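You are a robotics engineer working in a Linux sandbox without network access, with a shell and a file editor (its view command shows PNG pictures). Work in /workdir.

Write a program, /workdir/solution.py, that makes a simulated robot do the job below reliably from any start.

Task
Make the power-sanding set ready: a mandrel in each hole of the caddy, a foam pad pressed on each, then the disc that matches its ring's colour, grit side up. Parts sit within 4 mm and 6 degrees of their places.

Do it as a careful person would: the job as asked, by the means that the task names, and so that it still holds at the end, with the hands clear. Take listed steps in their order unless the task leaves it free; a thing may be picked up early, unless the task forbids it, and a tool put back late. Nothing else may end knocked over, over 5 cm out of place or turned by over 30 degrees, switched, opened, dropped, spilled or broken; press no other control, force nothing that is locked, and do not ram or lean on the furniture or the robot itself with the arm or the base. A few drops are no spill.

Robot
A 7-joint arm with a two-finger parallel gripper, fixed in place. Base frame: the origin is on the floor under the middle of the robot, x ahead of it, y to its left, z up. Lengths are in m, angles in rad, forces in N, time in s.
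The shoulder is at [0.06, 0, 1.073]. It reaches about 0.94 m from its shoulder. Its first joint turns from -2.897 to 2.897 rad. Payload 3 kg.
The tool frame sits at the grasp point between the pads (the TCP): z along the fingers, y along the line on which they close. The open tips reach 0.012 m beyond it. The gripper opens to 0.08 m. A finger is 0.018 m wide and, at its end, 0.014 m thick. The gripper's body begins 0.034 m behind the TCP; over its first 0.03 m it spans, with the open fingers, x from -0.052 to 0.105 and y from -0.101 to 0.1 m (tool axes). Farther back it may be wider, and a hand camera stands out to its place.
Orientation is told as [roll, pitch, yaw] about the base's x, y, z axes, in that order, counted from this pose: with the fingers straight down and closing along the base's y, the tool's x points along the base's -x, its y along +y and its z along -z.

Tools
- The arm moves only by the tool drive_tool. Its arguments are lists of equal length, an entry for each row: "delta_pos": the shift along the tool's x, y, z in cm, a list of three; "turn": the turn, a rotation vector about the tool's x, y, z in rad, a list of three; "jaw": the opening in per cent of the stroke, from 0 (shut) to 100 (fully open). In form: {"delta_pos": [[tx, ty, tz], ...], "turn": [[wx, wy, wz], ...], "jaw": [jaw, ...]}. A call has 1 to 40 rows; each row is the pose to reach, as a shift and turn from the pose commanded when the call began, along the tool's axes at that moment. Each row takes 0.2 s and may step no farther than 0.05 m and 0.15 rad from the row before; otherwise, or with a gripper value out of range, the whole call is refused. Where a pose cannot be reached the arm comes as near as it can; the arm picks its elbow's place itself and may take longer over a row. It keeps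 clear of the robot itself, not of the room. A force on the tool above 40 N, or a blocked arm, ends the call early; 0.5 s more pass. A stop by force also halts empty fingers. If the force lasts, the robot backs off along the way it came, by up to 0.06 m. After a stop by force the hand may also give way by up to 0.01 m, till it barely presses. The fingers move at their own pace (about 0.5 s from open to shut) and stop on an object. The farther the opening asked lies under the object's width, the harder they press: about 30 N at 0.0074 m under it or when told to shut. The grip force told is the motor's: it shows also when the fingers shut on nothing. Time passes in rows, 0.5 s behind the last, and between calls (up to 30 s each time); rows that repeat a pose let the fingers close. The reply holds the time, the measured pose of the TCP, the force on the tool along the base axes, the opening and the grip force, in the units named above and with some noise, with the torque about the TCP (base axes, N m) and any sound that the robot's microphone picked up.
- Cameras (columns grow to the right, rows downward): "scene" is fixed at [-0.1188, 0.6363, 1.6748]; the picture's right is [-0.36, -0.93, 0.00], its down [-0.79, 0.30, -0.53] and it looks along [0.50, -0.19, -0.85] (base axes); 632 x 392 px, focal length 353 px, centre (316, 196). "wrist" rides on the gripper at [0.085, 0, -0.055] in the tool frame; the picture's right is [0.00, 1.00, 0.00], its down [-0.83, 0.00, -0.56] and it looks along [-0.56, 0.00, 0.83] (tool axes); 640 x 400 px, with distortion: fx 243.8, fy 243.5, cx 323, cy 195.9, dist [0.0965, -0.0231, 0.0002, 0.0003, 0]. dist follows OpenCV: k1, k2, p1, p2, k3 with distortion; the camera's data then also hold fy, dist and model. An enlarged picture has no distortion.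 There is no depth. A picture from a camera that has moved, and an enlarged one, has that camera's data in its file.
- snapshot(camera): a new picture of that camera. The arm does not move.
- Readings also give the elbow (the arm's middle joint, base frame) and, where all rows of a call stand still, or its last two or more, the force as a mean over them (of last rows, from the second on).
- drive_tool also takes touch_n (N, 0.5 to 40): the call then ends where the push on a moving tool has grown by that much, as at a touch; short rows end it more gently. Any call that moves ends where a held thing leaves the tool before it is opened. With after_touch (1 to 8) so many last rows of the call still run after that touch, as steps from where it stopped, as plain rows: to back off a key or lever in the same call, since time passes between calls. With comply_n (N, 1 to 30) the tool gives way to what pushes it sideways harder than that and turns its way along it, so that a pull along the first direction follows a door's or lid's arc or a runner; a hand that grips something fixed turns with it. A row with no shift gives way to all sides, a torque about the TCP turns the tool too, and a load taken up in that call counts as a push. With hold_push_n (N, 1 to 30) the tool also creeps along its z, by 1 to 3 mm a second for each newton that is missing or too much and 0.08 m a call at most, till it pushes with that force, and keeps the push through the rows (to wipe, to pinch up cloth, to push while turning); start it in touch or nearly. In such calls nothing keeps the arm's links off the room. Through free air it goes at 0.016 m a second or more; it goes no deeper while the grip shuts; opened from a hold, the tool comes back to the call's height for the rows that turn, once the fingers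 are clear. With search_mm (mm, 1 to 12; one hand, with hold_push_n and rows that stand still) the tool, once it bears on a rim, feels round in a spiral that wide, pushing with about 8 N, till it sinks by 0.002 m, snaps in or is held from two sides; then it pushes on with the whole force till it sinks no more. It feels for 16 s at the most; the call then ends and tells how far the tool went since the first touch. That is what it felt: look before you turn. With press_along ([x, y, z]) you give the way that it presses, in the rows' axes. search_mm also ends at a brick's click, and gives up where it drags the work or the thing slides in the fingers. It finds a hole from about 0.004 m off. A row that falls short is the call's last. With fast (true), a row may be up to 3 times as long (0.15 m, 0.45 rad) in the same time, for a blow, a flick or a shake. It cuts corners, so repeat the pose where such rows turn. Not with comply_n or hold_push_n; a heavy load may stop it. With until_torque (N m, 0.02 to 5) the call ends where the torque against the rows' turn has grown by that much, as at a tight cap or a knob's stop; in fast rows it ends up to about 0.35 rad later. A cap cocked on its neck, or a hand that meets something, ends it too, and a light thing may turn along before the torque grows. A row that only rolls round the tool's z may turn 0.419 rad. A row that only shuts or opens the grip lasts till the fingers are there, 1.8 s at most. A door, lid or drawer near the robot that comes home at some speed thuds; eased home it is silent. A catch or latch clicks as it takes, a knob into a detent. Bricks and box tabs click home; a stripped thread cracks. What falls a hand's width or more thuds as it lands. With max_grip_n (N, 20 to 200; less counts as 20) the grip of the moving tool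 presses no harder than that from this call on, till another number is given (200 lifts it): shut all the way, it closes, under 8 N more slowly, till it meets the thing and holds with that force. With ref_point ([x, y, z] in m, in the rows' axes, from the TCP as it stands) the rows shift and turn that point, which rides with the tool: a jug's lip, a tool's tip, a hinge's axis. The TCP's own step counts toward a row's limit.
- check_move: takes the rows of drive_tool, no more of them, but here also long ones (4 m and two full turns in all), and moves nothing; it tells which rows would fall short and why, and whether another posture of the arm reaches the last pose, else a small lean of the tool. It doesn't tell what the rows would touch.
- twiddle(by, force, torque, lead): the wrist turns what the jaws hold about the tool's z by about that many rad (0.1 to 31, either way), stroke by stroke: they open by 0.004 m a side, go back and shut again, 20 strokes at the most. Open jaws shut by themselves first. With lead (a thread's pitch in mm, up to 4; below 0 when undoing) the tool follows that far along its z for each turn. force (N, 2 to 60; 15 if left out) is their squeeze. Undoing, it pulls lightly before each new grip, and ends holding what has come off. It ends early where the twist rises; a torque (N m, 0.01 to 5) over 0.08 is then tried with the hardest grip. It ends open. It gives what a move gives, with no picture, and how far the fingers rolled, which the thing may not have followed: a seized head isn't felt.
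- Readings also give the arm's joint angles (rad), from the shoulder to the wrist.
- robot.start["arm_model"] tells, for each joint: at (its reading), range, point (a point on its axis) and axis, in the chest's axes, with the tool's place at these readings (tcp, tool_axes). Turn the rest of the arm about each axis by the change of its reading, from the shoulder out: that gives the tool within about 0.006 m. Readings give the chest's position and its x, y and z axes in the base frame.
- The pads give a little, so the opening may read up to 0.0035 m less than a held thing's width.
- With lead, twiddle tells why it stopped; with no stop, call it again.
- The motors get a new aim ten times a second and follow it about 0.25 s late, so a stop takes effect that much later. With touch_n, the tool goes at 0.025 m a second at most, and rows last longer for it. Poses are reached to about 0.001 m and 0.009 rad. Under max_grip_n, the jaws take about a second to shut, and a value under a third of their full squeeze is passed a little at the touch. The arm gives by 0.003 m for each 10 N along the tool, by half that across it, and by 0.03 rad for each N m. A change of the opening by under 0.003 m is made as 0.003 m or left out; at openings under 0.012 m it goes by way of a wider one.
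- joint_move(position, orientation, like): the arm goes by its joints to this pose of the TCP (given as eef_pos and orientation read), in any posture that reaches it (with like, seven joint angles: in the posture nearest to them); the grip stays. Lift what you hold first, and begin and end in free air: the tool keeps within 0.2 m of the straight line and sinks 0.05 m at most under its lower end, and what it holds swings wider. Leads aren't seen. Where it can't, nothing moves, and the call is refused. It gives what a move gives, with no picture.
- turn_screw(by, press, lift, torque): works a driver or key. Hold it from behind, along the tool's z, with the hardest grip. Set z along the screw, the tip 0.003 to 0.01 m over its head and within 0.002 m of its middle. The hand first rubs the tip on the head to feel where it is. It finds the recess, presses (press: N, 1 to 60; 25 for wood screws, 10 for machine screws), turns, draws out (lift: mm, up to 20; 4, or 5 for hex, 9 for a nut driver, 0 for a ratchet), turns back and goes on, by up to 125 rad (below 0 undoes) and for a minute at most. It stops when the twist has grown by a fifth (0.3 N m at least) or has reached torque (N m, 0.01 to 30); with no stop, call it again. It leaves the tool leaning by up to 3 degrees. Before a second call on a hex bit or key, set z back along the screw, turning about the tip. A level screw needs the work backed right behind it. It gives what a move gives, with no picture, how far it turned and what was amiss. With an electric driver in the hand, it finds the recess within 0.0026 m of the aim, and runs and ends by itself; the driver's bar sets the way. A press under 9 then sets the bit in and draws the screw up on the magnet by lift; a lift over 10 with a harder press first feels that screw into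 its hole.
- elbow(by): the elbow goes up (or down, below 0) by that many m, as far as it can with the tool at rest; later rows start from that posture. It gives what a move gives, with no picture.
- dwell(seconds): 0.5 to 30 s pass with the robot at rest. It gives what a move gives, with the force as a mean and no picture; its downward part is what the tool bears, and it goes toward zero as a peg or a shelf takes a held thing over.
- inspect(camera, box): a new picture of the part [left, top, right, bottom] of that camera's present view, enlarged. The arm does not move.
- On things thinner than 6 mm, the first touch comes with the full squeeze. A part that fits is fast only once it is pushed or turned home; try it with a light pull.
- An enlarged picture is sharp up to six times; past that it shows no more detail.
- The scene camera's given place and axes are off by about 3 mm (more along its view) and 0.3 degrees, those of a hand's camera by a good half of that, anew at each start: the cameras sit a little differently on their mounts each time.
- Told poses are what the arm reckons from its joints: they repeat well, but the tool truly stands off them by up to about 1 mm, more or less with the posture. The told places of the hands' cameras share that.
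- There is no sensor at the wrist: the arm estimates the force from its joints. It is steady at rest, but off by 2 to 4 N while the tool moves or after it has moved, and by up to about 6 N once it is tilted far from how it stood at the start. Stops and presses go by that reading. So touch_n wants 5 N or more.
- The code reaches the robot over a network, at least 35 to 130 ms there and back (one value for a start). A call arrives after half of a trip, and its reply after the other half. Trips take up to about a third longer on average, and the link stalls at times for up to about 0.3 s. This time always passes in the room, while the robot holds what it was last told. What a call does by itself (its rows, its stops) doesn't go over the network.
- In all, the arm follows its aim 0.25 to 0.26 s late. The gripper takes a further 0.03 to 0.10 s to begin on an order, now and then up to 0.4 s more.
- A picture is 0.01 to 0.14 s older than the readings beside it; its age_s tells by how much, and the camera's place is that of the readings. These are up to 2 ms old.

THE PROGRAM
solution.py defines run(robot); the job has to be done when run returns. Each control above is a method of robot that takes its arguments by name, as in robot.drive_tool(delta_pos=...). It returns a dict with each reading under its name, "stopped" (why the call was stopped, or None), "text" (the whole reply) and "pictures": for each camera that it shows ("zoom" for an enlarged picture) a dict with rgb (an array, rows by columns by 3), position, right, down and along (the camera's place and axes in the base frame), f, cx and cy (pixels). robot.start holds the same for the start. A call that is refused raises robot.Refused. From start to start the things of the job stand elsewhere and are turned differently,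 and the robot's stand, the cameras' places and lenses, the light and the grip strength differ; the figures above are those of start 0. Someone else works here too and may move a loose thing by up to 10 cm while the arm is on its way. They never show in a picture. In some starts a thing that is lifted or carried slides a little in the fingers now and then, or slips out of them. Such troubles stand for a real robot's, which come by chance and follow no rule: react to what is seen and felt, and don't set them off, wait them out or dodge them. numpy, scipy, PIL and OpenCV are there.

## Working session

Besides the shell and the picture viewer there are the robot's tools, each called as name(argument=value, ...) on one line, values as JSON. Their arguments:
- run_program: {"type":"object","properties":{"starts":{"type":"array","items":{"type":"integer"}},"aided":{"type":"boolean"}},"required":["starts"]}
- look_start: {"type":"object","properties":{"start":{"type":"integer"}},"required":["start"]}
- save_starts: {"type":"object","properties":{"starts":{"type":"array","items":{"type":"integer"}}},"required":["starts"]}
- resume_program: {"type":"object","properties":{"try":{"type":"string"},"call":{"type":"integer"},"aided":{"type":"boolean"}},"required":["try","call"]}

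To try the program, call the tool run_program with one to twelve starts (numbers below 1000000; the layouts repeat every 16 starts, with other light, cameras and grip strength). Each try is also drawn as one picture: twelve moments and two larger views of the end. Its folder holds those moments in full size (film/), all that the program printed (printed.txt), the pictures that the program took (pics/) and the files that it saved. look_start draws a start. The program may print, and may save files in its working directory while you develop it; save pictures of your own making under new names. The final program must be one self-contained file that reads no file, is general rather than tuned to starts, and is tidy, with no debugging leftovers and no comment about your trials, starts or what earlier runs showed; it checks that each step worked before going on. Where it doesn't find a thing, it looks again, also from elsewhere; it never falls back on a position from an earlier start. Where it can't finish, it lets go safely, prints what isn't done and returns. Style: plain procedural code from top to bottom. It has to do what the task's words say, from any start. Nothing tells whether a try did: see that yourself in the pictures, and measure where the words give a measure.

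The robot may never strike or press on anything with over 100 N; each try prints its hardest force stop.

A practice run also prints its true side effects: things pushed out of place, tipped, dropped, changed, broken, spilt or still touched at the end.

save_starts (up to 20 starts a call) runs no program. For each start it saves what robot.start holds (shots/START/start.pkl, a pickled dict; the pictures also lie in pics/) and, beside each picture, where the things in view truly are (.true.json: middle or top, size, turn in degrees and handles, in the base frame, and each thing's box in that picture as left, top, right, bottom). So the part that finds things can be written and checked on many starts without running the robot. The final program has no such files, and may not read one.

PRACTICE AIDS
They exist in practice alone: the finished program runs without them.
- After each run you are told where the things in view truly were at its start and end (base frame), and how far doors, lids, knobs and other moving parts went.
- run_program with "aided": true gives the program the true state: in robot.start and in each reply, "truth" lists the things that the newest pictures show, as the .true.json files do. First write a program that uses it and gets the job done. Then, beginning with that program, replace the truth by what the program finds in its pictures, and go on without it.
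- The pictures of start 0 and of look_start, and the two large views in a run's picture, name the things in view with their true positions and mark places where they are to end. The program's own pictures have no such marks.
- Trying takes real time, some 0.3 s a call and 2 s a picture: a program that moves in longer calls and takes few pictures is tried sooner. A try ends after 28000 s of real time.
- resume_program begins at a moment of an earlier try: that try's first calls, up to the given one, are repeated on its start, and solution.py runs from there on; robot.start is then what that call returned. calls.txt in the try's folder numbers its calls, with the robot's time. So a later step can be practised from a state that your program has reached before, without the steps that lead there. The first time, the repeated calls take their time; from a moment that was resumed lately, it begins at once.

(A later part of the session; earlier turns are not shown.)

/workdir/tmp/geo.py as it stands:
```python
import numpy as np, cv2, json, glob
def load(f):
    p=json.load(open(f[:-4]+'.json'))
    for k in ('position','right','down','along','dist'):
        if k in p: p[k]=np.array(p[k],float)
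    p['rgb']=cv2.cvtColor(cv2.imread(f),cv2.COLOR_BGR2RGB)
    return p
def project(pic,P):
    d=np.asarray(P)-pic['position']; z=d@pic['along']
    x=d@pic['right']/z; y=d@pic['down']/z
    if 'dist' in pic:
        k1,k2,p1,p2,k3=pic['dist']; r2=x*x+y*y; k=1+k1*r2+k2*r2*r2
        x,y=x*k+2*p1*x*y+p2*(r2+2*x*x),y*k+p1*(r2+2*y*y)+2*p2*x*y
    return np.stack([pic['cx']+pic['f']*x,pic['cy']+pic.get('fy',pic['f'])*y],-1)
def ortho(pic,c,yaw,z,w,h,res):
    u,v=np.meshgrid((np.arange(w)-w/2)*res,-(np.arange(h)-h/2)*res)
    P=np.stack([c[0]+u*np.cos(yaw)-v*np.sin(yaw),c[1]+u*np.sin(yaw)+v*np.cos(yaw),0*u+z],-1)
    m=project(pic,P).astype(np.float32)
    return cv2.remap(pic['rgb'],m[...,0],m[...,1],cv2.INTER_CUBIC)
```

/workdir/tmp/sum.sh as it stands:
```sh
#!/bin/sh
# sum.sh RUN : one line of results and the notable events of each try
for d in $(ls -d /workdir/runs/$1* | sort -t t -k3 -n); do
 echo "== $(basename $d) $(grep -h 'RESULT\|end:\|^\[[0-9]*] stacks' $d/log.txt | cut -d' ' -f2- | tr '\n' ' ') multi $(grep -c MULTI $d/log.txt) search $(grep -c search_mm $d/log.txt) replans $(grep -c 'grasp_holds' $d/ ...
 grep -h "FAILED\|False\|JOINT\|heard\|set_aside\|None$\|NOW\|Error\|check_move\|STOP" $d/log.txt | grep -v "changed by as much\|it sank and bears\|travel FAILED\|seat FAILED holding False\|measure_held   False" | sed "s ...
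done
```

run_program(starts=[332,335,337,339,340,341,342,343,344,345,349,350], aided=true)

```text
start 332: the program ran to its end; ended at 1041 s after 806 calls; force stops 0; side effects: none; picture: runs/048_start332/film.png
truly, at the start (base frame, m): mandrel caddy middle [0.39, 0.399, 0.758], turned -47.0 degrees; sanding mandrel middle [0.201, 0.603, 0.772], turned -172.0 degrees; foam pad middle [0.466, 0.199, 0.755], turned 165.0 degrees; abrasive disc middle [0.708, 0.298, 0.76], turned -44.0 degrees; sanding mandrel middle [0.159, 0.451, 0.763], turned 178.0 degrees; foam pad middle [0.558, 0.12, 0.755], turned -108.0 degrees; abrasive disc middle [0.596, 0.3, 0.76], turned -44.0 degrees; sanding mandrel middle [0.122, 0.704, 0.763], turned 36.0 degrees; foam pad middle [0.615, 0.04, 0.755], turned 129.0 degrees; abrasive disc middle [0.767, 0.241, 0.76], turned -44.0 degrees; sanding mandrel middle [0.285, 0.576, 0.772], turned -44.0 degrees; foam pad middle [0.525, 0.269, 0.755], turned -57.0 degrees; abrasive disc middle [0.715, 0.187, 0.76], turned -44.0 degrees; sanding mandrel middle [0.195, 0.775, 0.763], turned -124.0 degrees; foam pad middle [0.603, 0.189, 0.755], turned -44.0 degrees; abrasive disc middle [0.655, 0.243, 0.76], turned -44.0 degrees
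truly, at the end (base frame, m): mandrel caddy middle [0.391, 0.399, 0.758], turned -47.0 degrees; sanding mandrel middle [0.26, 0.537, 0.772], turned -128.0 degrees; foam pad middle [0.485, 0.378, 0.805], turned 179.0 degrees; abrasive disc middle [0.376, 0.495, 0.814], turned -14.0 degrees; sanding mandrel middle [0.484, 0.377, 0.776], turned 140.0 degrees; foam pad middle [0.362, 0.376, 0.805], turned -73.0 degrees; abrasive disc middle [0.43, 0.438, 0.813], turned -22.0 degrees; sanding mandrel middle [0.308, 0.433, 0.776], turned 13.0 degrees; foam pad middle [0.375, 0.496, 0.805], turned 175.0 degrees; abrasive disc middle [0.485, 0.378, 0.814], turned -22.0 degrees; sanding mandrel middle [0.431, 0.436, 0.776], turned -68.0 degrees; foam pad middle [0.43, 0.439, 0.805], turned -28.0 degrees; abrasive disc middle [0.309, 0.435, 0.814], turned 2.0 degrees; sanding mandrel middle [0.363, 0.374, 0.776], turned -170.0 degrees; foam pad middle [0.309, 0.435, 0.805], turned -37.0 degrees; abrasive disc middle [0.363, 0.375, 0.814], turned 30.0 degrees
Not done: the white ring lacks its mandrel, pad, disc.

start 335: the program ran to its end; ended at 827 s after 728 calls; force stops 0; side effects: none; picture: runs/048_start335/film.png
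truly, at the start (base frame, m): mandrel caddy middle [0.625, -0.059, 0.758], turned -177.0 degrees; sanding mandrel middle [0.541, 0.36, 0.763], turned -111.0 degrees; foam pad middle [0.471, -0.251, 0.753], turned -47.0 degrees; abrasive disc middle [0.76, -0.358, 0.76], turned -90.0 degrees; sanding mandrel middle [0.48, 0.197, 0.763], turned 95.0 degrees; foam pad middle [0.532, -0.358, 0.755], turned -90.0 degrees; abrasive disc middle [0.684, -0.276, 0.76], turned -90.0 degrees; sanding mandrel middle [0.66, 0.227, 0.772], turned -93.0 degrees; foam pad middle [0.465, -0.483, 0.752], turned 111.0 degrees; abrasive disc middle [0.76, -0.44, 0.76], turned -90.0 degrees; sanding mandrel middle [0.611, 0.098, 0.772], turned 102.0 degrees; foam pad middle [0.608, -0.276, 0.755], turned -90.0 degrees; abrasive disc middle [0.684, -0.44, 0.76], turned -90.0 degrees; sanding mandrel middle [0.719, 0.341, 0.763], turned -173.0 degrees; foam pad middle [0.608, -0.358, 0.755], turned -90.0 degrees; abrasive disc middle [0.684, -0.358, 0.76], turned -90.0 degrees
truly, at the end (base frame, m): mandrel caddy middle [0.625, -0.059, 0.758], turned -177.0 degrees; sanding mandrel middle [0.544, -0.025, 0.776], turned -155.0 degrees; foam pad middle [0.704, -0.017, 0.805], turned -16.0 degrees; abrasive disc middle [0.708, -0.109, 0.813], turned -75.0 degrees; sanding mandrel middle [0.624, -0.021, 0.776], turned 57.0 degrees; foam pad middle [0.624, -0.02, 0.805], turned -72.0 degrees; abrasive disc middle [0.63, -0.112, 0.813], turned -75.0 degrees; sanding mandrel middle [0.628, -0.113, 0.776], turned -123.0 degrees; foam pad middle [0.544, -0.024, 0.805], turned 145.0 degrees; abrasive disc middle [0.549, -0.116, 0.814], turned -158.0 degrees; sanding mandrel middle [0.703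, -0.018, 0.776], turned 72.0 degrees; foam pad middle [0.708, -0.109, 0.805], turned -75.0 degrees; abrasive disc middle [0.705, -0.018, 0.814], turned -74.0 degrees; sanding mandrel middle [0.548, -0.117, 0.776], turned 150.0 degrees; foam pad middle [0.629, -0.112, 0.805], turned -63.0 degrees; abrasive disc middle [0.624, -0.02, 0.813], turned -67.0 degrees

start 337: the program ran to its end; ended at 826 s after 726 calls; force stops 0; side effects: none; picture: runs/048_start337/film.png
truly, at the start (base frame, m): mandrel caddy middle [0.43, 0.32, 0.758], turned -45.0 degrees; sanding mandrel middle [0.285, 0.556, 0.772], turned -155.0 degrees; foam pad middle [0.549, 0.171, 0.755], turned 5.0 degrees; abrasive disc middle [0.72, 0.214, 0.76], turned -45.0 degrees; sanding mandrel middle [0.182, 0.418, 0.772], turned -165.0 degrees; foam pad middle [0.52, 0.018, 0.755], turned -169.0 degrees; abrasive disc middle [0.608, 0.218, 0.76], turned -45.0 degrees; sanding mandrel middle [0.103, 0.603, 0.763], turned -69.0 degrees; foam pad middle [0.624, -0.1, 0.746], turned -41.0 degrees; abrasive disc middle [0.778, 0.156, 0.76], turned -45.0 degrees; sanding mandrel middle [0.327, 0.484, 0.772], turned -59.0 degrees; foam pad middle [0.419, 0.13, 0.746], turned -59.0 degrees; abrasive disc middle [0.724, 0.102, 0.76], turned -45.0 degrees; sanding mandrel middle [0.184, 0.647, 0.763], turned -152.0 degrees; foam pad middle [0.612, 0.106, 0.755], turned -45.0 degrees; abrasive disc middle [0.666, 0.16, 0.76], turned -45.0 degrees
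truly, at the end (base frame, m): mandrel caddy middle [0.43, 0.32, 0.758], turned -45.0 degrees; sanding mandrel middle [0.468, 0.358, 0.776], turned 158.0 degrees; foam pad middle [0.469, 0.358, 0.805], turned 26.0 degrees; abrasive disc middle [0.413, 0.415, 0.813], turned -22.0 degrees; sanding mandrel middle [0.412, 0.415, 0.776], turned 171.0 degrees; foam pad middle [0.403, 0.295, 0.805], turned -107.0 degrees; abrasive disc middle [0.469, 0.358, 0.813], turned -45.0 degrees; sanding mandrel middle [0.403, 0.293, 0.776], turned -130.0 degrees; foam pad middle [0.526, 0.302, 0.805], turned 10.0 degrees; abrasive disc middle [0.526, 0.302, 0.814], turned -7.0 degrees; sanding mandrel middle [0.525, 0.301, 0.776], turned -88.0 degrees; foam pad middle [0.46, 0.237, 0.805], turned 9.0 degrees; abrasive disc middle [0.348, 0.351, 0.814], turned -16.0 degrees; sanding mandrel middle [0.347, 0.35, 0.776], turned -175.0 degrees; foam pad middle [0.347, 0.351, 0.805], turned -6.0 degrees; abrasive disc middle [0.403, 0.294, 0.814], turned -23.0 degrees

start 339: the program ran to its end; ended at 795 s after 725 calls; force stops 0; side effects: none; picture: runs/048_start339/film.png
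truly, at the start (base frame, m): mandrel caddy middle [0.417, 0.497, 0.758], turned 46.0 degrees; sanding mandrel middle [0.06, 0.686, 0.763], turned 163.0 degrees; foam pad middle [0.501, 0.252, 0.755], turned -45.0 degrees; abrasive disc middle [0.72, 0.355, 0.76], turned -45.0 degrees; sanding mandrel middle [0.237, 0.538, 0.772], turned 13.0 degrees; foam pad middle [0.522, 0.16, 0.755], turned 17.0 degrees; abrasive disc middle [0.608, 0.359, 0.76], turned -45.0 degrees; sanding mandrel middle [0.138, 0.758, 0.763], turned -31.0 degrees; foam pad middle [0.844, 0.257, 0.746], turned 39.0 degrees; abrasive disc middle [0.778, 0.297, 0.76], turned -45.0 degrees; sanding mandrel middle [0.206, 0.454, 0.763], turned -61.0 degrees; foam pad middle [0.602, 0.101, 0.755], turned -98.0 degrees; abrasive disc middle [0.724, 0.244, 0.76], turned -45.0 degrees; sanding mandrel middle [0.266, 0.814, 0.772], turned 108.0 degrees; foam pad middle [0.612, 0.248, 0.755], turned -45.0 degrees; abrasive disc middle [0.666, 0.301, 0.76], turned -45.0 degrees
truly, at the end (base frame, m): mandrel caddy middle [0.417, 0.498, 0.758], turned 46.0 degrees; sanding mandrel middle [0.389, 0.414, 0.776], turned 125.0 degrees; foam pad middle [0.499, 0.53, 0.805], turned -30.0 degrees; abrasive disc middle [0.324, 0.478, 0.814], turned -29.0 degrees; sanding mandrel middle [0.378, 0.535, 0.776], turned -16.0 degrees; foam pad middle [0.445, 0.472, 0.805], turned 86.0 degrees; abrasive disc middle [0.378, 0.536, 0.813], turned -44.0 degrees; sanding mandrel middle [0.323, 0.477, 0.776], turned -61.0 degrees; foam pad middle [0.433, 0.593, 0.805], turned 79.0 degrees; abrasive disc middle [0.432, 0.594, 0.814], turned -8.0 degrees; sanding mandrel middle [0.444, 0.471, 0.776], turned -61.0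 degrees; foam pad middle [0.389, 0.416, 0.805], turned -91.0 degrees; abrasive disc middle [0.389, 0.415, 0.814], turned -16.0 degrees; sanding mandrel middle [0.5, 0.53, 0.776], turned 77.0 degrees; foam pad middle [0.378, 0.536, 0.805], turned -45.0 degrees; abrasive disc middle [0.444, 0.472, 0.814], turned -45.0 degrees

start 340: the program ran to its end; ended at 822 s after 727 calls; force stops 0; side effects: none; picture: runs/048_start340/film.png
truly, at the start (base frame, m): mandrel caddy middle [0.479, 0.303, 0.758], turned 140.0 degrees; sanding mandrel middle [0.315, 0.728, 0.763], turned -10.0 degrees; foam pad middle [0.569, 0.103, 0.754], turned 38.0 degrees; abrasive disc middle [0.826, 0.249, 0.76], turned -45.0 degrees; sanding mandrel middle [0.387, 0.509, 0.772], turned 156.0 degrees; foam pad middle [0.665, 0.088, 0.755], turned -45.0 degrees; abrasive disc middle [0.714, 0.253, 0.76], turned -45.0 degrees; sanding mandrel middle [0.257, 0.649, 0.763], turned -58.0 degrees; foam pad middle [0.724, -0.066, 0.746], turned 150.0 degrees; abrasive disc middle [0.884, 0.191, 0.76], turned -45.0 degrees; sanding mandrel middle [0.175, 0.488, 0.763], turned -70.0 degrees; foam pad middle [0.684, -0.001, 0.755], turned -51.0 degrees; abrasive disc middle [0.83, 0.137, 0.76], turned -45.0 degrees; sanding mandrel middle [0.398, 0.669, 0.772], turned -44.0 degrees; foam pad middle [0.718, 0.141, 0.755], turned -45.0 degrees; abrasive disc middle [0.772, 0.195, 0.76], turned -45.0 degrees
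truly, at the end (base frame, m): mandrel caddy middle [0.479, 0.303, 0.758], turned 140.0 degrees; sanding mandrel middle [0.384, 0.313, 0.776], turned -40.0 degrees; foam pad middle [0.504, 0.332, 0.805], turned 70.0 degrees; abrasive disc middle [0.506, 0.211, 0.814], turned -67.0 degrees; sanding mandrel middle [0.565, 0.281, 0.776], turned 124.0 degrees; foam pad middle [0.505, 0.211, 0.805], turned -57.0 degrees; abrasive disc middle [0.445, 0.261, 0.814], turned -45.0 degrees; sanding mandrel middle [0.445, 0.261, 0.776], turned -73.0 degrees; foam pad middle [0.565, 0.281, 0.805], turned -172.0 degrees; abrasive disc middle [0.382, 0.313, 0.814], turned -75.0 degrees; sanding mandrel middle [0.443, 0.383, 0.776], turned -114.0 degrees; foam pad middle [0.383, 0.314, 0.805], turned 3.0 degrees; abrasive disc middle [0.565, 0.282, 0.814], turned -15.0 degrees; sanding mandrel middle [0.506, 0.21, 0.776], turned -84.0 degrees; foam pad middle [0.443, 0.384, 0.805], turned -24.0 degrees; abrasive disc middle [0.503, 0.332, 0.814], turned -30.0 degrees

start 341: the program ran to its end; ended at 852 s after 720 calls; force stops 0; side effects: none; picture: runs/048_start341/film.png
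truly, at the start (base frame, m): mandrel caddy middle [0.394, 0.279, 0.758], turned -149.0 degrees; sanding mandrel middle [0.091, 0.592, 0.763], turned 165.0 degrees; foam pad middle [0.498, 0.053, 0.755], turned 70.0 degrees; abrasive disc middle [0.739, 0.199, 0.76], turned -47.0 degrees; sanding mandrel middle [0.092, 0.474, 0.772], turned 119.0 degrees; foam pad middle [0.594, -0.019, 0.755], turned 36.0 degrees; abrasive disc middle [0.627, 0.208, 0.76], turned -47.0 degrees; sanding mandrel middle [0.169, 0.667, 0.763], turned -49.0 degrees; foam pad middle [0.651, -0.075, 0.751], turned -109.0 degrees; abrasive disc middle [0.794, 0.139, 0.76], turned -47.0 degrees; sanding mandrel middle [0.275, 0.478, 0.772], turned -49.0 degrees; foam pad middle [0.572, 0.156, 0.755], turned -47.0 degrees; abrasive disc middle [0.739, 0.087, 0.76], turned -47.0 degrees; sanding mandrel middle [0.239, 0.577, 0.772], turned -105.0 degrees; foam pad middle [0.627, 0.096, 0.755], turned -47.0 degrees; abrasive disc middle [0.683, 0.148, 0.76], turned -47.0 degrees
truly, at the end (base frame, m): mandrel caddy middle [0.394, 0.279, 0.758], turned -149.0 degrees; sanding mandrel middle [0.307, 0.27, 0.776], turned 127.0 degrees; abrasive disc middle [0.491, 0.277, 0.814], turned -32.0 degrees; foam pad middle [0.355, 0.193, 0.805], turned 66.0 degrees; abrasive disc middle [0.422, 0.233, 0.814], turned -32.0 degrees; sanding mandrel middle [0.355, 0.192, 0.776], turned -110.0 degrees; foam pad middle [0.308, 0.272, 0.805], turned -167.0 degrees; abrasive disc middle [0.355, 0.192, 0.813], turned -24.0 degrees; sanding mandrel middle [0.443, 0.354, 0.776], turned -71.0 degrees; abrasive disc middle [0.444, 0.354, 0.814], turned -2.0 degrees; sanding mandrel middle [0.374, 0.312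, 0.776], turned -128.0 degrees; foam pad middle [0.374, 0.313, 0.805], turned 65.0 degrees; abrasive disc middle [0.374, 0.313, 0.814], turned -54.0 degrees; foam pad middle [0.424, 0.234, 0.805], turned 102.0 degrees; abrasive disc middle [0.306, 0.27, 0.814], turned -70.0 degrees; sanding set leaflet middle [0.622, 0.557, 0.873], turned -48.0 degrees

start 342: the program ran to its end; ended at 828 s after 751 calls; force stops 0; side effects: none; picture: runs/048_start342/film.png
truly, at the start (base frame, m): mandrel caddy middle [0.304, 0.454, 0.758], turned -127.0 degrees; sanding mandrel middle [0.058, 0.768, 0.763], turned 154.0 degrees; foam pad middle [0.411, 0.245, 0.755], turned -3.0 degrees; abrasive disc middle [0.649, 0.359, 0.76], turned -44.0 degrees; sanding mandrel middle [0.08, 0.539, 0.772], turned 144.0 degrees; foam pad middle [0.486, 0.181, 0.755], turned -16.0 degrees; abrasive disc middle [0.537, 0.361, 0.76], turned -44.0 degrees; sanding mandrel middle [0.122, 0.678, 0.772], turned -47.0 degrees; foam pad middle [0.541, 0.11, 0.755], turned -158.0 degrees; abrasive disc middle [0.708, 0.302, 0.76], turned -44.0 degrees; sanding mandrel middle [0.183, 0.612, 0.772], turned -47.0 degrees; foam pad middle [0.484, 0.306, 0.755], turned -44.0 degrees; abrasive disc middle [0.655, 0.248, 0.76], turned -44.0 degrees; sanding mandrel middle [0.16, 0.854, 0.763], turned 115.0 degrees; foam pad middle [0.544, 0.25, 0.755], turned -44.0 degrees; abrasive disc middle [0.596, 0.304, 0.76], turned -44.0 degrees
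truly, at the end (base frame, m): mandrel caddy middle [0.304, 0.454, 0.758], turned -127.0 degrees; sanding mandrel middle [0.3, 0.358, 0.776], turned 125.0 degrees; foam pad middle [0.395, 0.487, 0.805], turned 31.0 degrees; abrasive disc middle [0.396, 0.487, 0.813], turned -22.0 degrees; sanding mandrel middle [0.347, 0.422, 0.776], turned 115.0 degrees; foam pad middle [0.347, 0.422, 0.805], turned 13.0 degrees; abrasive disc middle [0.347, 0.423, 0.814], turned -29.0 degrees; sanding mandrel middle [0.226, 0.413, 0.776], turned -70.0 degrees; foam pad middle [0.298, 0.358, 0.805], turned -95.0 degrees; abrasive disc middle [0.299, 0.358, 0.814], turned -28.0 degrees; sanding mandrel middle [0.274, 0.477, 0.776], turned -100.0 degrees; foam pad middle [0.321, 0.542, 0.805], turned -21.0 degrees; abrasive disc middle [0.321, 0.542, 0.814], turned -6.0 degrees; sanding mandrel middle [0.321, 0.541, 0.776], turned 49.0 degrees; foam pad middle [0.274, 0.478, 0.805], turned -37.0 degrees; abrasive disc middle [0.274, 0.477, 0.813], turned -21.0 degrees

start 343: the program ran to its end; ended at 941 s after 809 calls; force stops 0; side effects: none; picture: runs/048_start343/film.png
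truly, at the start (base frame, m): mandrel caddy middle [0.389, 0.352, 0.758], turned -46.0 degrees; sanding mandrel middle [0.113, 0.52, 0.772], turned -52.0 degrees; foam pad middle [0.433, 0.12, 0.755], turned 48.0 degrees; abrasive disc middle [0.684, 0.249, 0.76], turned -45.0 degrees; foam pad middle [0.536, 0.076, 0.755], turned 76.0 degrees; abrasive disc middle [0.573, 0.253, 0.76], turned -45.0 degrees; sanding mandrel middle [0.021, 0.567, 0.763], turned -30.0 degrees; foam pad middle [0.633, -0.021, 0.746], turned 52.0 degrees; abrasive disc middle [0.742, 0.191, 0.76], turned -45.0 degrees; sanding mandrel middle [0.293, 0.513, 0.772], turned -33.0 degrees; foam pad middle [0.519, 0.199, 0.755], turned -45.0 degrees; abrasive disc middle [0.689, 0.137, 0.76], turned -45.0 degrees; sanding mandrel middle [0.15, 0.691, 0.763], turned -27.0 degrees; foam pad middle [0.69, 0.037, 0.746], turned 130.0 degrees; abrasive disc middle [0.631, 0.195, 0.76], turned -45.0 degrees; sanding mandrel middle [0.32, 0.78, 0.763], turned -167.0 degrees
truly, at the end (base frame, m): mandrel caddy middle [0.389, 0.352, 0.758], turned -46.0 degrees; sanding mandrel middle [0.306, 0.383, 0.776], turned -83.0 degrees; foam pad middle [0.428, 0.391, 0.805], turned 78.0 degrees; abrasive disc middle [0.371, 0.447, 0.814], turned -13.0 degrees; sanding mandrel middle [0.428, 0.39, 0.776], turned -5.0 degrees; foam pad middle [0.306, 0.384, 0.805], turned 114.0 degrees; abrasive disc middle [0.429, 0.392, 0.813], turned -45.0 degrees; sanding mandrel middle [0.362, 0.326, 0.776], turned -78.0 degrees; foam pad middle [0.371, 0.448, 0.805], turned 104.0 degrees; abrasive disc middle [0.483, 0.334, 0.814], turned -15.0 degrees; sanding mandrel middle [0.372, 0.447, 0.776], turned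 -13.0 degrees; foam pad middle [0.484, 0.334, 0.805], turned -26.0 degrees; abrasive disc middle [0.306, 0.383, 0.814], turned -1.0 degrees; sanding mandrel middle [0.418, 0.268, 0.776], turned -72.0 degrees; foam pad middle [0.362, 0.327, 0.805], turned 174.0 degrees; abrasive disc middle [0.363, 0.327, 0.814], turned -37.0 degrees

start 344: the program ran to its end; ended at 840 s after 733 calls; force stops 0; side effects: none; picture: runs/048_start344/film.png
truly, at the start (base frame, m): mandrel caddy middle [0.546, 0.291, 0.758], turned -126.0 degrees; sanding mandrel middle [0.272, 0.401, 0.772], turned 2.0 degrees; foam pad middle [0.553, 0.075, 0.755], turned 133.0 degrees; abrasive disc middle [0.82, 0.184, 0.76], turned -45.0 degrees; sanding mandrel middle [0.124, 0.474, 0.763], turned -140.0 degrees; foam pad middle [0.63, 0.017, 0.755], turned -92.0 degrees; abrasive disc middle [0.709, 0.189, 0.76], turned -45.0 degrees; sanding mandrel middle [0.225, 0.551, 0.763], turned 73.0 degrees; foam pad middle [0.732, -0.088, 0.753], turned -48.0 degrees; abrasive disc middle [0.878, 0.126, 0.76], turned -45.0 degrees; sanding mandrel middle [0.367, 0.347, 0.757], turned -150.0 degrees; foam pad middle [0.655, 0.135, 0.755], turned -45.0 degrees; abrasive disc middle [0.824, 0.072, 0.76], turned -45.0 degrees; sanding mandrel middle [0.348, 0.664, 0.763], turned 136.0 degrees; foam pad middle [0.713, 0.077, 0.755], turned -45.0 degrees; abrasive disc middle [0.767, 0.131, 0.76], turned -45.0 degrees
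truly, at the end (base frame, m): mandrel caddy middle [0.546, 0.291, 0.758], turned -126.0 degrees; sanding mandrel middle [0.637, 0.324, 0.776], turned -29.0 degrees; foam pad middle [0.59, 0.26, 0.805], turned 143.0 degrees; abrasive disc middle [0.638, 0.325, 0.814], turned -31.0 degrees; sanding mandrel middle [0.543, 0.195, 0.776], turned 160.0 degrees; foam pad middle [0.542, 0.197, 0.805], turned -69.0 degrees; abrasive disc middle [0.589, 0.259, 0.814], turned -60.0 degrees; sanding mandrel middle [0.59, 0.259, 0.776], turned 27.0 degrees; foam pad middle [0.638, 0.325, 0.805], turned 46.0 degrees; abrasive disc middle [0.543, 0.196, 0.814], turned -128.0 degrees; sanding mandrel middle [0.563, 0.378, 0.776], turned -176.0 degrees; foam pad middle [0.563, 0.379, 0.805], turned -23.0 degrees; abrasive disc middle [0.563, 0.379, 0.814], turned -30.0 degrees; sanding mandrel middle [0.516, 0.313, 0.776], turned 96.0 degrees; foam pad middle [0.516, 0.315, 0.805], turned -9.0 degrees; abrasive disc middle [0.515, 0.315, 0.814], turned -38.0 degrees

start 345: the program ran to its end; ended at 1720 s after 1142 calls; force stops 0; side effects: none; picture: runs/048_start345/film.png
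truly, at the start (base frame, m): mandrel caddy middle [0.49, 0.395, 0.758], turned -44.0 degrees; foam pad middle [0.562, 0.194, 0.755], turned 172.0 degrees; abrasive disc middle [0.791, 0.284, 0.76], turned -45.0 degrees; sanding mandrel middle [0.262, 0.42, 0.763], turned 9.0 degrees; foam pad middle [0.634, 0.138, 0.755], turned 20.0 degrees; abrasive disc middle [0.679, 0.288, 0.76], turned -45.0 degrees; sanding mandrel middle [0.229, 0.681, 0.757], turned -118.0 degrees; foam pad middle [0.693, 0.014, 0.755], turned 177.0 degrees; abrasive disc middle [0.849, 0.226, 0.76], turned -45.0 degrees; sanding mandrel middle [0.385, 0.54, 0.772], turned 41.0 degrees; foam pad middle [0.625, 0.235, 0.755], turned -45.0 degrees; abrasive disc middle [0.795, 0.173, 0.76], turned -45.0 degrees; sanding mandrel middle [0.305, 0.762, 0.763], turned -88.0 degrees; foam pad middle [0.75, 0.071, 0.755], turned -37.0 degrees; abrasive disc middle [0.737, 0.231, 0.76], turned -45.0 degrees; sanding mandrel middle [0.508, 0.597, 0.763], turned -143.0 degrees
truly, at the end (base frame, m): mandrel caddy middle [0.49, 0.395, 0.758], turned -44.0 degrees; sanding mandrel middle [0.406, 0.423, 0.776], turned -70.0 degrees; foam pad middle [0.469, 0.491, 0.805], turned -158.0 degrees; abrasive disc middle [0.468, 0.49, 0.814], turned -15.0 degrees; sanding mandrel middle [0.521, 0.312, 0.776], turned -22.0 degrees; foam pad middle [0.522, 0.313, 0.805], turned 34.0 degrees; abrasive disc middle [0.528, 0.435, 0.814], turned -45.0 degrees; sanding mandrel middle [0.47, 0.489, 0.776], turned -36.0 degrees; foam pad middle [0.697, 0.014, 0.755], turned 177.0 degrees; abrasive disc middle [0.584, 0.38, 0.814], turned -36.0 degrees; sanding mandrel middle [0.528, 0.433, 0.776], turned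 27.0 degrees; foam pad middle [0.528, 0.434, 0.805], turned -54.0 degrees; abrasive disc middle [0.406, 0.423, 0.813], turned -29.0 degrees; sanding mandrel middle [0.585, 0.378, 0.776], turned -126.0 degrees; foam pad middle [0.406, 0.423, 0.805], turned 5.0 degrees; abrasive disc middle [0.739, 0.231, 0.76], turned -45.0 degrees
Not done: the purple ring lacks its mandrel, pad, disc.

start 349: the program ran to its end; ended at 812 s after 722 calls; force stops 0; side effects: none; picture: runs/048_start349/film.png
truly, at the start (base frame, m): mandrel caddy middle [0.452, 0.45, 0.758], turned 39.0 degrees; sanding mandrel middle [0.256, 0.827, 0.763], turned 115.0 degrees; foam pad middle [0.511, 0.19, 0.755], turned 144.0 degrees; abrasive disc middle [0.755, 0.32, 0.76], turned -45.0 degrees; sanding mandrel middle [0.198, 0.469, 0.763], turned 151.0 degrees; foam pad middle [0.616, 0.129, 0.755], turned -109.0 degrees; abrasive disc middle [0.643, 0.324, 0.76], turned -45.0 degrees; sanding mandrel middle [0.151, 0.731, 0.763], turned -158.0 degrees; foam pad middle [0.658, 0.055, 0.755], turned -149.0 degrees; abrasive disc middle [0.813, 0.262, 0.76], turned -45.0 degrees; sanding mandrel middle [0.284, 0.497, 0.763], turned 144.0 degrees; foam pad middle [0.544, 0.28, 0.755], turned 24.0 degrees; abrasive disc middle [0.759, 0.208, 0.76], turned -45.0 degrees; sanding mandrel middle [0.095, 0.66, 0.763], turned 74.0 degrees; foam pad middle [0.697, 0.165, 0.755], turned 108.0 degrees; abrasive disc middle [0.701, 0.266, 0.76], turned -45.0 degrees
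truly, at the end (base frame, m): mandrel caddy middle [0.452, 0.45, 0.758], turned 39.0 degrees; sanding mandrel middle [0.476, 0.42, 0.776], turned 63.0 degrees; foam pad middle [0.417, 0.492, 0.805], turned -178.0 degrees; abrasive disc middle [0.355, 0.443, 0.814], turned -22.0 degrees; sanding mandrel middle [0.418, 0.492, 0.776], turned 75.0 degrees; foam pad middle [0.475, 0.421, 0.805], turned -108.0 degrees; abrasive disc middle [0.417, 0.492, 0.814], turned -23.0 degrees; sanding mandrel middle [0.355, 0.442, 0.776], turned -179.0 degrees; foam pad middle [0.355, 0.444, 0.805], turned -171.0 degrees; abrasive disc middle [0.48, 0.543, 0.814], turned -37.0 degrees; sanding mandrel middle [0.48, 0.542, 0.776], turned 129.0 degrees; foam pad middle [0.538, 0.473, 0.805], turned 37.0 degrees; abrasive disc middle [0.414, 0.372, 0.813], turned -15.0 degrees; sanding mandrel middle [0.414, 0.37, 0.776], turned 37.0 degrees; foam pad middle [0.414, 0.371, 0.805], turned 127.0 degrees; abrasive disc middle [0.475, 0.422, 0.814], turned -45.0 degrees

start 350: the program ran to its end; ended at 2167 s after 1038 calls; force stops 2, the hardest at 40 N; side effects: none; picture: runs/048_start350/film.png
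truly, at the start (base frame, m): mandrel caddy middle [0.676, 0.028, 0.758], turned -88.0 degrees; sanding mandrel middle [0.589, 0.447, 0.763], turned 105.0 degrees; foam pad middle [0.515, -0.137, 0.752], turned -41.0 degrees; abrasive disc middle [0.81, -0.258, 0.76], turned -90.0 degrees; sanding mandrel middle [0.622, 0.211, 0.772], turned -4.0 degrees; foam pad middle [0.539, -0.415, 0.746], turned 106.0 degrees; abrasive disc middle [0.734, -0.176, 0.76], turned -90.0 degrees; sanding mandrel middle [0.702, 0.345, 0.772], turned -90.0 degrees; foam pad middle [0.582, -0.34, 0.755], turned -90.0 degrees; abrasive disc middle [0.81, -0.34, 0.76], turned -90.0 degrees; sanding mandrel middle [0.533, 0.238, 0.763], turned -126.0 degrees; foam pad middle [0.658, -0.176, 0.755], turned -90.0 degrees; abrasive disc middle [0.734, -0.34, 0.76], turned -90.0 degrees; sanding mandrel middle [0.697, 0.442, 0.763], turned -127.0 degrees; foam pad middle [0.721, -0.416, 0.746], turned -76.0 degrees; abrasive disc middle [0.734, -0.258, 0.76], turned -90.0 degrees
truly, at the end (base frame, m): mandrel caddy middle [0.675, 0.027, 0.758], turned -88.0 degrees; sanding mandrel middle [0.641, -0.054, 0.776], turned 67.0 degrees; foam pad middle [0.73, 0.031, 0.805], turned 8.0 degrees; abrasive disc middle [0.726, 0.111, 0.814], turned -90.0 degrees; sanding mandrel middle [0.733, -0.051, 0.776], turned -33.0 degrees; foam pad middle [0.733, -0.049, 0.805], turned 144.0 degrees; abrasive disc middle [0.73, 0.03, 0.814], turned -89.0 degrees; sanding mandrel middle [0.73, 0.03, 0.776], turned -120.0 degrees; foam pad middle [0.64, -0.055, 0.805], turned -62.0 degrees; abrasive disc middle [0.733, -0.049, 0.814], turned -90.0 degrees; sanding mandrel middle [0.489, 0.167, 0.763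], turned 68.0 degrees; foam pad middle [0.725, 0.111, 0.805], turned -82.0 degrees; abrasive disc middle [0.635, 0.107, 0.814], turned -45.0 degrees; sanding mandrel middle [0.634, 0.106, 0.776], turned -134.0 degrees; foam pad middle [0.634, 0.106, 0.805], turned -27.0 degrees; abrasive disc middle [0.734, -0.258, 0.76], turned -90.0 degrees
Not done: the purple ring lacks its mandrel, pad, disc.
```

```bash
cd /workdir && tmp/sum.sh 048 170 14; cat tmp/lg.sh; cat tmp/pc.py; cat tmp/lib.py
```

```text
== 048_start332 stacks [3, 3, 3, 3, 3, 0] end: clock 1041.3 cpu 180 RESULT ?21 132 111 233 132 ??? worst 3.5 mm 0 deg  multi 5 search 0 replans 0
[144] STOP drive_tool {'heard': 'thud'} [0.2002, 0.6024, 0.8235] 0.0683
[145] remeasure False black 3 views share 0.52 at [200.5, 602.7, 795.3] tilt 0.1 
[145] reach_for False share 0.52 q [1.6, 0.6, -0.3, 1.9, 0.3, 0.6, 0.4]
[222] remeasure False black 1 views share 0.57 at [260.2, 536.4, 741.5] tilt 179.5 ERR [0.2, -0.4, -7.0] truetilt 180
[240] remeasure False black 2 views share 0.55 at [259.9, 537.2, 748.1] tilt 179.7 ERR [-0.2, 0.1, -0.4] truetilt 180
[240] reach_for False share 0.55 q [2.2, 0.5, -0.8, 2.3, 0.3, 0.4, 0.9]
[262] remeasure False black 2 views share 0.54 at [260.3, 536.9, 747.2] tilt 179.4 ERR [0.1, 0.2, -1.3] truetilt 180
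[262] reach_for False share 0.54 q [2.3, 0.6, -1.0, 2.3, 0.5, 0.4, 0.7]
[276] remeasure False black 1 views share 0.57 at [281.1, 527.9, 786.5] tilt 7.7 ERR [23.3, -11.4, -8.8] truetilt 180
[299] remeasure False black 2 views share 0.54 at [260.2, 537.1, 747.2] tilt 179.3 ERR [0.1, 0.4, -1.3] truetilt 180
[299] reach_for False share 0.54 q [2.3, 0.6, -1.0, 2.3, 0.5, 0.4, 0.7]
[717] remeasure False black 1 views share 0.47 at [281.1, 528.0, 786.5] tilt 6.9 ERR [22.9, -11.2, -8.8] truetilt 180
[736] remeasure False black 1 views share 0.39 at [260.7, 536.0, 744.2] tilt 170.2 ERR [3.8, -3.5, -4.6] truetilt 180
[740] plan_grasp mandrel black at [260.2, 537.3, 747.3] tilt 179.4 -> None
== 048_start335 stacks [3, 3, 3, 3, 3, 3] end: clock 827.1 cpu 78 RESULT ?01 012 0?2 112 112 12? worst 2.4 mm 0 deg  multi 13 search 0 replans 0
== 048_start337 stacks [3, 3, 3, 3, 3, 3] end: clock 826.0 cpu 76 RESULT 0?1 011 111 112 021 ?1? worst 2.0 mm 0 deg  multi 18 search 0 replans 0
== 048_start339 stacks [3, 3, 3, 3, 3, 3] end: clock 794.8 cpu 74 RESULT 1?2 111 ?12 021 111 11? worst 2.0 mm 0 deg  multi 14 search 0 replans 0
[284] STOP row 4: the held thing left the tool; {} [0.502, 0.2505, 0.7633] 0.0322
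[327] STOP row 11: the held thing left the tool; {} [0.4382, 0.4917, 0.8262] 0.037
[364] STOP row 4: the held thing left the tool; {} [0.5229, 0.1588, 0.7643] 0.0345
[440] STOP row 4: the held thing left the tool; {} [0.6023, 0.0988, 0.7648] 0.0322
== 048_start340 stacks [3, 3, 3, 3, 3, 3] end: clock 821.5 cpu 71 RESULT 011 1?1 111 001 ?11 11? worst 1.4 mm 0 deg  multi 10 search 0 replans 0
[283] STOP row 4: the held thing left the tool; {} [0.5672, 0.1026, 0.7644] 0.0323
[318] remeasure False orange 3 views share 0.06 at [664.5, 86.8, 760.9] tilt 0.7 
[318] reach_for False share 0.06 q [0.5, 0.7, -0.3, 2.0, 0.1, 0.6, -1.4]
== 048_start341 stacks [3, 3, 3, 3, 3, 3] end: clock 851.9 cpu 78 RESULT ?33 2?1 222 122 112 13? worst 3.2 mm 0 deg  multi 11 search 0 replans 0
== 048_start342 stacks [3, 3, 3, 3, 3, 3] end: clock 827.9 cpu 77 RESULT ?22 112 111 112 011 0?? worst 1.8 mm 0 deg  multi 11 search 0 replans 0
[444] STOP row 7: the held thing left the tool; {} [0.4648, 0.173, 0.7909] 0.0348
== 048_start343 stacks [3, 3, 3, 3, 3, 3] end: clock 941.3 cpu 97 RESULT 021 113 ?22 011 112 1?? worst 2.8 mm 0 deg  multi 13 search 1 replans 0
[88] STOP row 4: the held thing left the tool; {} [0.2933, 0.512, 0.813] 0.0324
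[146] is_seated False hole 0 share 0.21 off [1.0, -0.9, -3.4] tilt 2.5 ERR [-4.8, 9.2, -18.5] truetilt 60
== 048_start344 stacks [3, 3, 3, 3, 3, 3] end: clock 840.1 cpu 77 RESULT 022 011 132 111 122 ??? worst 2.5 mm 0 deg  multi 19 search 0 replans 0
[236] remeasure False orange 1 views share -0.11 at [458.4, 555.2, 780.4] tilt 126.9 
== 048_start345 stacks [3, 3, 3, 3, 0, 3] end: clock 1719.8 cpu 376 RESULT 022 111 0?2 001 ??? 01? worst 2.1 mm 0 deg  multi 24 search 0 replans 0
[61] follow_caddy False share 0.00 moved 257.0
[146] STOP drive_tool {'heard': 'thud, thud, thud'} [0.508, 0.5978, 0.8143] 0.0675
[147] remeasure False black 3 views share 0.27 at [507.5, 597.9, 786.4] tilt 1.3 
[147] reach_for False share 0.27 q [0.8, 1.0, 0.2, 1.3, -0.2, 1.0, 0.1]
[245] seat FAILED holding True at [476.9, 688.9, 792.0]
[250] set_aside at [115.9, 730.9, 837.3]
[279] seat FAILED holding True at [95.0, 751.3, 785.9]
[284] set_aside at [83.9, 723.1, 829.0]
[312] seat FAILED holding True at [73.0, 735.2, 786.1]
[317] set_aside at [97.4, 751.6, 826.1]
[347] seat FAILED holding True at [93.5, 754.6, 785.4]
[352] set_aside at [76.7, 730.3, 825.5]
[380] seat FAILED holding True at [70.9, 736.3, 785.5]
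[385] set_aside at [54.8, 711.0, 825.2]
== 048_start349 stacks [3, 3, 3, 3, 3, 3] end: clock 811.9 cpu 85 RESULT 132 011 0?1 012 012 ?2? worst 2.5 mm 0 deg  multi 6 search 0 replans 2
== 048_start350 stacks [3, 3, 3, 3, 0, 3] end: clock 2167.0 cpu 1403 RESULT 122 222 122 002 ??? 11? worst 2.5 mm 0 deg  multi 7 search 0 replans 0
[112] STOP drive_tool {'heard': 'thud'} [0.5341, 0.2374, 0.8139] 0.068
[113] remeasure False black 3 views share 0.23 at [533.7, 237.4, 786.5] tilt 0.4 
[113] reach_for False share 0.23 q [0.3, 0.4, 0.2, 2.3, -0.2, 0.5, -1.8]
[214] remeasure False black 1 views share 0.41 at [674.8, -629.7, 765.1] tilt 130.5 
[221] remeasure False black 2 views share 0.30 at [515.1, -602.3, 796.0] tilt 130.2 
[221] reach_for False share 0.30 q [-0.0, 0.9, -0.9, 1.8, 0.4, 0.2, 0.7]
[226] remeasure False black 1 views share 0.45 at [765.3, 199.7, 771.1] tilt 112.0 
[230] remeasure False black 1 views share 0.32 at [746.4, -365.5, 801.2] tilt 75.0 
[234] remeasure False black 1 views share 0.25 at [599.9, 256.1, 786.7] tilt 76.4 
[238] remeasure False black 1 views share 0.28 at [557.9, -374.8, 774.9] tilt 74.5 
[268] remeasure False black 1 views share 0.15 at [604.3, 248.8, 765.4] tilt 84.6 
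[272] remeasure False black 1 views share 0.20 at [685.2, -141.7, 773.8] tilt 83.8 
[276] remeasure False black 1 views share 0.21 at [761.9, -141.6, 770.5] tilt 83.5 
[280] remeasure False black 1 views share 0.30 at [675.0, 384.6, 782.8] tilt 82.7 
#!/bin/sh
# lg.sh RUN from to
awk -v a=$2 -v b=$3 '{n=substr($1,2,length($1)-2)+0; if(n>=a&&n<=b) print}' $(ls -d /workdir/runs/$1* | tail -1)/log.txt | sed 's/the commanded pose[^{]*//; s/stopped in row//; s/drive_tool//; s/   */ /g' | cut -c1-${4:-190}
from lib import *
# pc.py RUN cols width gamma call call ...   (nearest earlier picture of each call)
d=rundir(sys.argv[1]); M=picmap(d)
ns=[max(k for k in M if k<=int(a)) for a in sys.argv[5:]]
sheet([load(M[n])['rgb'] for n in ns],int(sys.argv[2]),int(sys.argv[3]),float(sys.argv[4]),ns); print(ns)
import sys,glob,json,pickle,time
exec(''.join(open(f).read() for f in sorted(glob.glob('/workdir/src/[a-y]_*.py'))))
from geo import load
def truths():
    for f in sorted(glob.glob('/workdir/runs/00[89]_*/truth.json'),key=lambda f:int(f.split('start')[1].split('/')[0])):
        yield f[:-10],json.load(open(f))['things']
def true_pose(T):
    c=[t for t in T if t['name']=='mandrel caddy'][0]; y=np.radians(c['yaw'])
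    return np.array([*(np.array(c['centre'])+0.008*heading(y+np.pi/2)+[0,0,.018]),y])
np.set_printoptions(precision=2,suppress=True,linewidth=170)
import os
def rundir(p): return sorted(glob.glob(f'/workdir/runs/{p}*'))[-1]+'/'
def picmap(d):
    calls=[int(l.split()[0]) for l in open(d+'calls.txt') if l.split()[-1] in('snapshot','inspect')]
    fs=sorted([f for f in glob.glob(d+'pics/*.png') if not os.path.basename(f).startswith('000_')],key=lambda f:int(os.path.basename(f).split('_')[0]))
    if len(fs)<len(calls)-5:
        n=int(open(d+'log.txt').read().split('\n')[-2].split(']')[0][1:]); last=int(open(d+'calls.txt').read().split('\n')[-2].split()[0]); calls=[c-(last-n) for c in calls[-len(fs):]]
    return dict(zip(calls,fs))
def sheet(ims,cols=3,w=480,gamma=1.0,labels=None):
    ims=[cv2.resize(i,(w,int(w*i.shape[0]/i.shape[1])),interpolation=cv2.INTER_AREA) for i in ims]
    if labels:
        for i,l in zip(ims,labels): cv2.putText(i,str(l),(3,15),0,0.5,(255,255,0),1)
    while len(ims)%cols: ims.append(ims[0]*0)
    rows=[]
    for k in range(0,len(ims),cols):
        h=max(i.shape[0] for i in ims[k:k+cols]); rows.append(np.hstack([cv2.copyMakeBorder(i,0,h-i.shape[0],0,0,0) for i in ims[k:k+cols]]))
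    cv2.imwrite('/workdir/tmp/a.png',(255*(np.vstack(rows)[...,::-1]/255)**gamma).astype(np.uint8))
def dumps(p,who=None):
    for d in sorted(glob.glob(f'/workdir/runs/{p}*')):
        d+='/'; M=picmap(d)
        for e in pickle.load(open(d+'dump.pkl','rb')):
            if who and e['who'] not in who: continue
            e['job']=Record(**e['job']); e['file']=M[e['call']]; e['dir']=d; e['job'].reading=e['reading']; e['job'].sought=getattr(e['job'],'sought',os.environ.get('SOUGHT'))
            yield e
def view_of(e):
    j=e['job']; pic=load(e['file']); v=make_view(pic,j.gain,j.mount); v.raw=pic['rgb']
    for low,high,_ in hand_boxes(e['reading']['gripper_width'])[:4]: hide(v,box_corners(low,high)@j.axes.T+j.position)
    if j.card and 'wrist' in e['file']: hide(v,card_corners(j.card))
    return v
def dots(v,P,W,im,col=(0,255,0),r=14):
    for p,w in zip(project(v,P),W):
        if w>0: cv2.circle(im,tuple(np.int32(np.clip(p,-999,3000)*16)),r,col,-1,cv2.LINE_AA,4)
_fe=fit_edges; LAST={}
def fit_edges(views,model,*a):
    r=_fe(views,model,*a); LAST.update(model=model,values=r[0]); return r
def overlay(v,gamma=.6):
    im=(255*(v.raw/255)**gamma).astype(np.uint8); P,D,W=LAST['model'](LAST['values'],v); dots(v,P,W,im); return im
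def overlay2(v,centre,half=.036,gamma=.5,z=3):
    P,D,W=LAST['model'](LAST['values'],v); px=project(v,P); n=unit(project(v,P+1e-4*D)-px)[:,::-1]*[1,-1]
    size=v.focal[0]/np.linalg.norm(v.eye-centre); gap,con=nearest_edges(v,px,n,max(2,.0004*size))
    ok=np.clip((con-.02)/.04,0,1)*np.clip(2-np.abs(gap)/max(.8,.0002*size),0,1)
    im=cv2.resize((255*(v.raw/255)**gamma).astype(np.uint8),None,fx=z,fy=z,interpolation=cv2.INTER_CUBIC)
    for p,w,o in zip(px,W,ok):
        if w>0: cv2.circle(im,tuple(np.int32(np.clip(p*z+(z-1)/2,-999,9000))),2 if w>.5 else 1,(0,255,0) if o>.5 else (255,0,0),-1)
    c=np.int32(project(v,centre)*z); r=int(half*size*z); im=cv2.copyMakeBorder(im,r,r,r,r,0)
    return im[c[1]:c[1]+2*r,c[0]:c[0]+2*r].copy()
```

```bash
cd /workdir/tmp && ./lg.sh 048_start332 136 300 170 | grep -v "follow_caddy\|measure_held\|is_seated\|measure_seat\|lower_" | head -50; python3 pc.py 048_start332 4 400 0.7 141 143 145 222 236 238 240 262
```

```text
[140] remeasure True black 1 views share 0.90 at [200.6, 602.6, 795.3] tilt 0.7 ERR [-0.6, -0.2, -0.2] truetilt 0
[140] plan_grasp mandrel black at [200.6, 602.6, 795.3] tilt 0.7 -> lean 0 yaw -32 gap 15.6 stretch 0.534 cost 0.28
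[143] remeasure True black 2 views share 0.90 at [200.5, 602.7, 795.3] tilt 0.1 ERR [-0.5, -0.2, -0.2] truetilt 0
[144] STOP {'heard': 'thud'} [0.2002, 0.6024, 0.8235] 0.0683
[145] remeasure False black 3 views share 0.52 at [200.5, 602.7, 795.3] tilt 0.1 
[145] reach_for False share 0.52 q [1.6, 0.6, -0.3, 1.9, 0.3, 0.6, 0.4]
[149] remeasure True black 1 views share 0.92 at [121.2, 703.6, 786.5] tilt 0.6 ERR [-0.6, -0.2, 0.0] truetilt 0
[149] plan_grasp mandrel black at [121.2, 703.6, 786.5] tilt 0.6 -> lean 0 yaw -33 gap 23.7 stretch 0.622 cost 0.18
[152] remeasure True black 2 views share 0.90 at [121.3, 703.8, 786.5] tilt 0.2 ERR [-0.6, -0.2, 0.0] truetilt 0
[154] remeasure True black 3 views share 0.93 at [121.4, 704.0, 786.6] tilt 0.3 ERR [-0.7, 0.1, 0.1] truetilt 0
[157] reach_for True share 0.98 q [1.6, 0.9, -0.2, 1.5, 0.2, 0.8, 0.4]
[181] remeasure True black 1 views share 0.92 at [194.1, 775.9, 786.5] tilt 0.6 ERR [-0.7, 1.0, 0.0] truetilt 0
[181] plan_grasp mandrel black at [194.1, 775.9, 786.5] tilt 0.6 -> lean 0 yaw -35 gap 23.8 stretch 0.703 cost 0.30
[184] remeasure True black 2 views share 0.91 at [194.2, 775.8, 786.5] tilt 0.4 ERR [-0.7, 0.8, 0.0] truetilt 0
[186] remeasure True black 3 views share 0.95 at [194.3, 775.9, 786.5] tilt 0.2 ERR [-0.7, 0.9, 0.0] truetilt 0
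[189] reach_for True share 0.98 q [1.5, 1.2, -0.2, 0.9, 0.2, 1.1, 0.5]
[206] STOP 6: the force on the tool changed by as much as was asked; {} [0.3617, 0.3736, 0.7972] 0.0371
[218] look_round loose [1, 6, 6]
[222] remeasure False black 1 views share 0.57 at [260.2, 536.4, 741.5] tilt 179.5 ERR [0.2, -0.4, -7.0] truetilt 180
[232] look_round loose [1, 6, 6]
[236] remeasure True black 1 views share 0.65 at [259.9, 537.2, 748.1] tilt 179.7 ERR [-0.2, 0.1, -0.4] truetilt 180
[236] plan_grasp mandrel black at [259.9, 537.2, 748.1] tilt 179.7 -> lean -162 yaw -55 gap -1.3 stretch 0.467 cost 32.25
[240] remeasure False black 2 views share 0.55 at [259.9, 537.2, 748.1] tilt 179.7 ERR [-0.2, 0.1, -0.4] truetilt 180
[240] reach_for False share 0.55 q [2.2, 0.5, -0.8, 2.3, 0.3, 0.4, 0.9]
[255] survey loose [1, 6, 6] stacks [1, 1, 1, 1, 1, 0] trays 5
[259] remeasure True black 1 views share 0.68 at [260.3, 536.9, 747.2] tilt 179.4 ERR [0.1, 0.2, -1.3] truetilt 180
[259] plan_grasp mandrel black at [260.3, 536.9, 747.2] tilt 179.4 -> lean -162 yaw -54 gap -1.2 stretch 0.468 cost 31.44
[262] remeasure False black 2 views share 0.54 at [260.3, 536.9, 747.2] tilt 179.4 ERR [0.1, 0.2, -1.3] truetilt 180
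[262] reach_for False share 0.54 q [2.3, 0.6, -1.0, 2.3, 0.5, 0.4, 0.7]
[272] look_round loose [1, 6, 6]
[276] remeasure False black 1 views share 0.57 at [281.1, 527.9, 786.5] tilt 7.7 ERR [23.3, -11.4, -8.8] truetilt 180
[292] survey loose [1, 6, 6] stacks [1, 1, 1, 1, 1, 0] trays 5
[296] remeasure True black 1 views share 0.66 at [260.2, 537.1, 747.2] tilt 179.3 ERR [0.1, 0.4, -1.3] truetilt 180
[296] plan_grasp mandrel black at [260.2, 537.1, 747.2] tilt 179.3 -> lean -162 yaw -53 gap -1.3 stretch 0.468 cost 30.83
[299] remeasure False black 2 views share 0.54 at [260.2, 537.1, 747.2] tilt 179.3 ERR [0.1, 0.4, -1.3] truetilt 180
[299] reach_for False share 0.54 q [2.3, 0.6, -1.0, 2.3, 0.5, 0.4, 0.7]
[140, 143, 145, 222, 236, 236, 240, 262]
```

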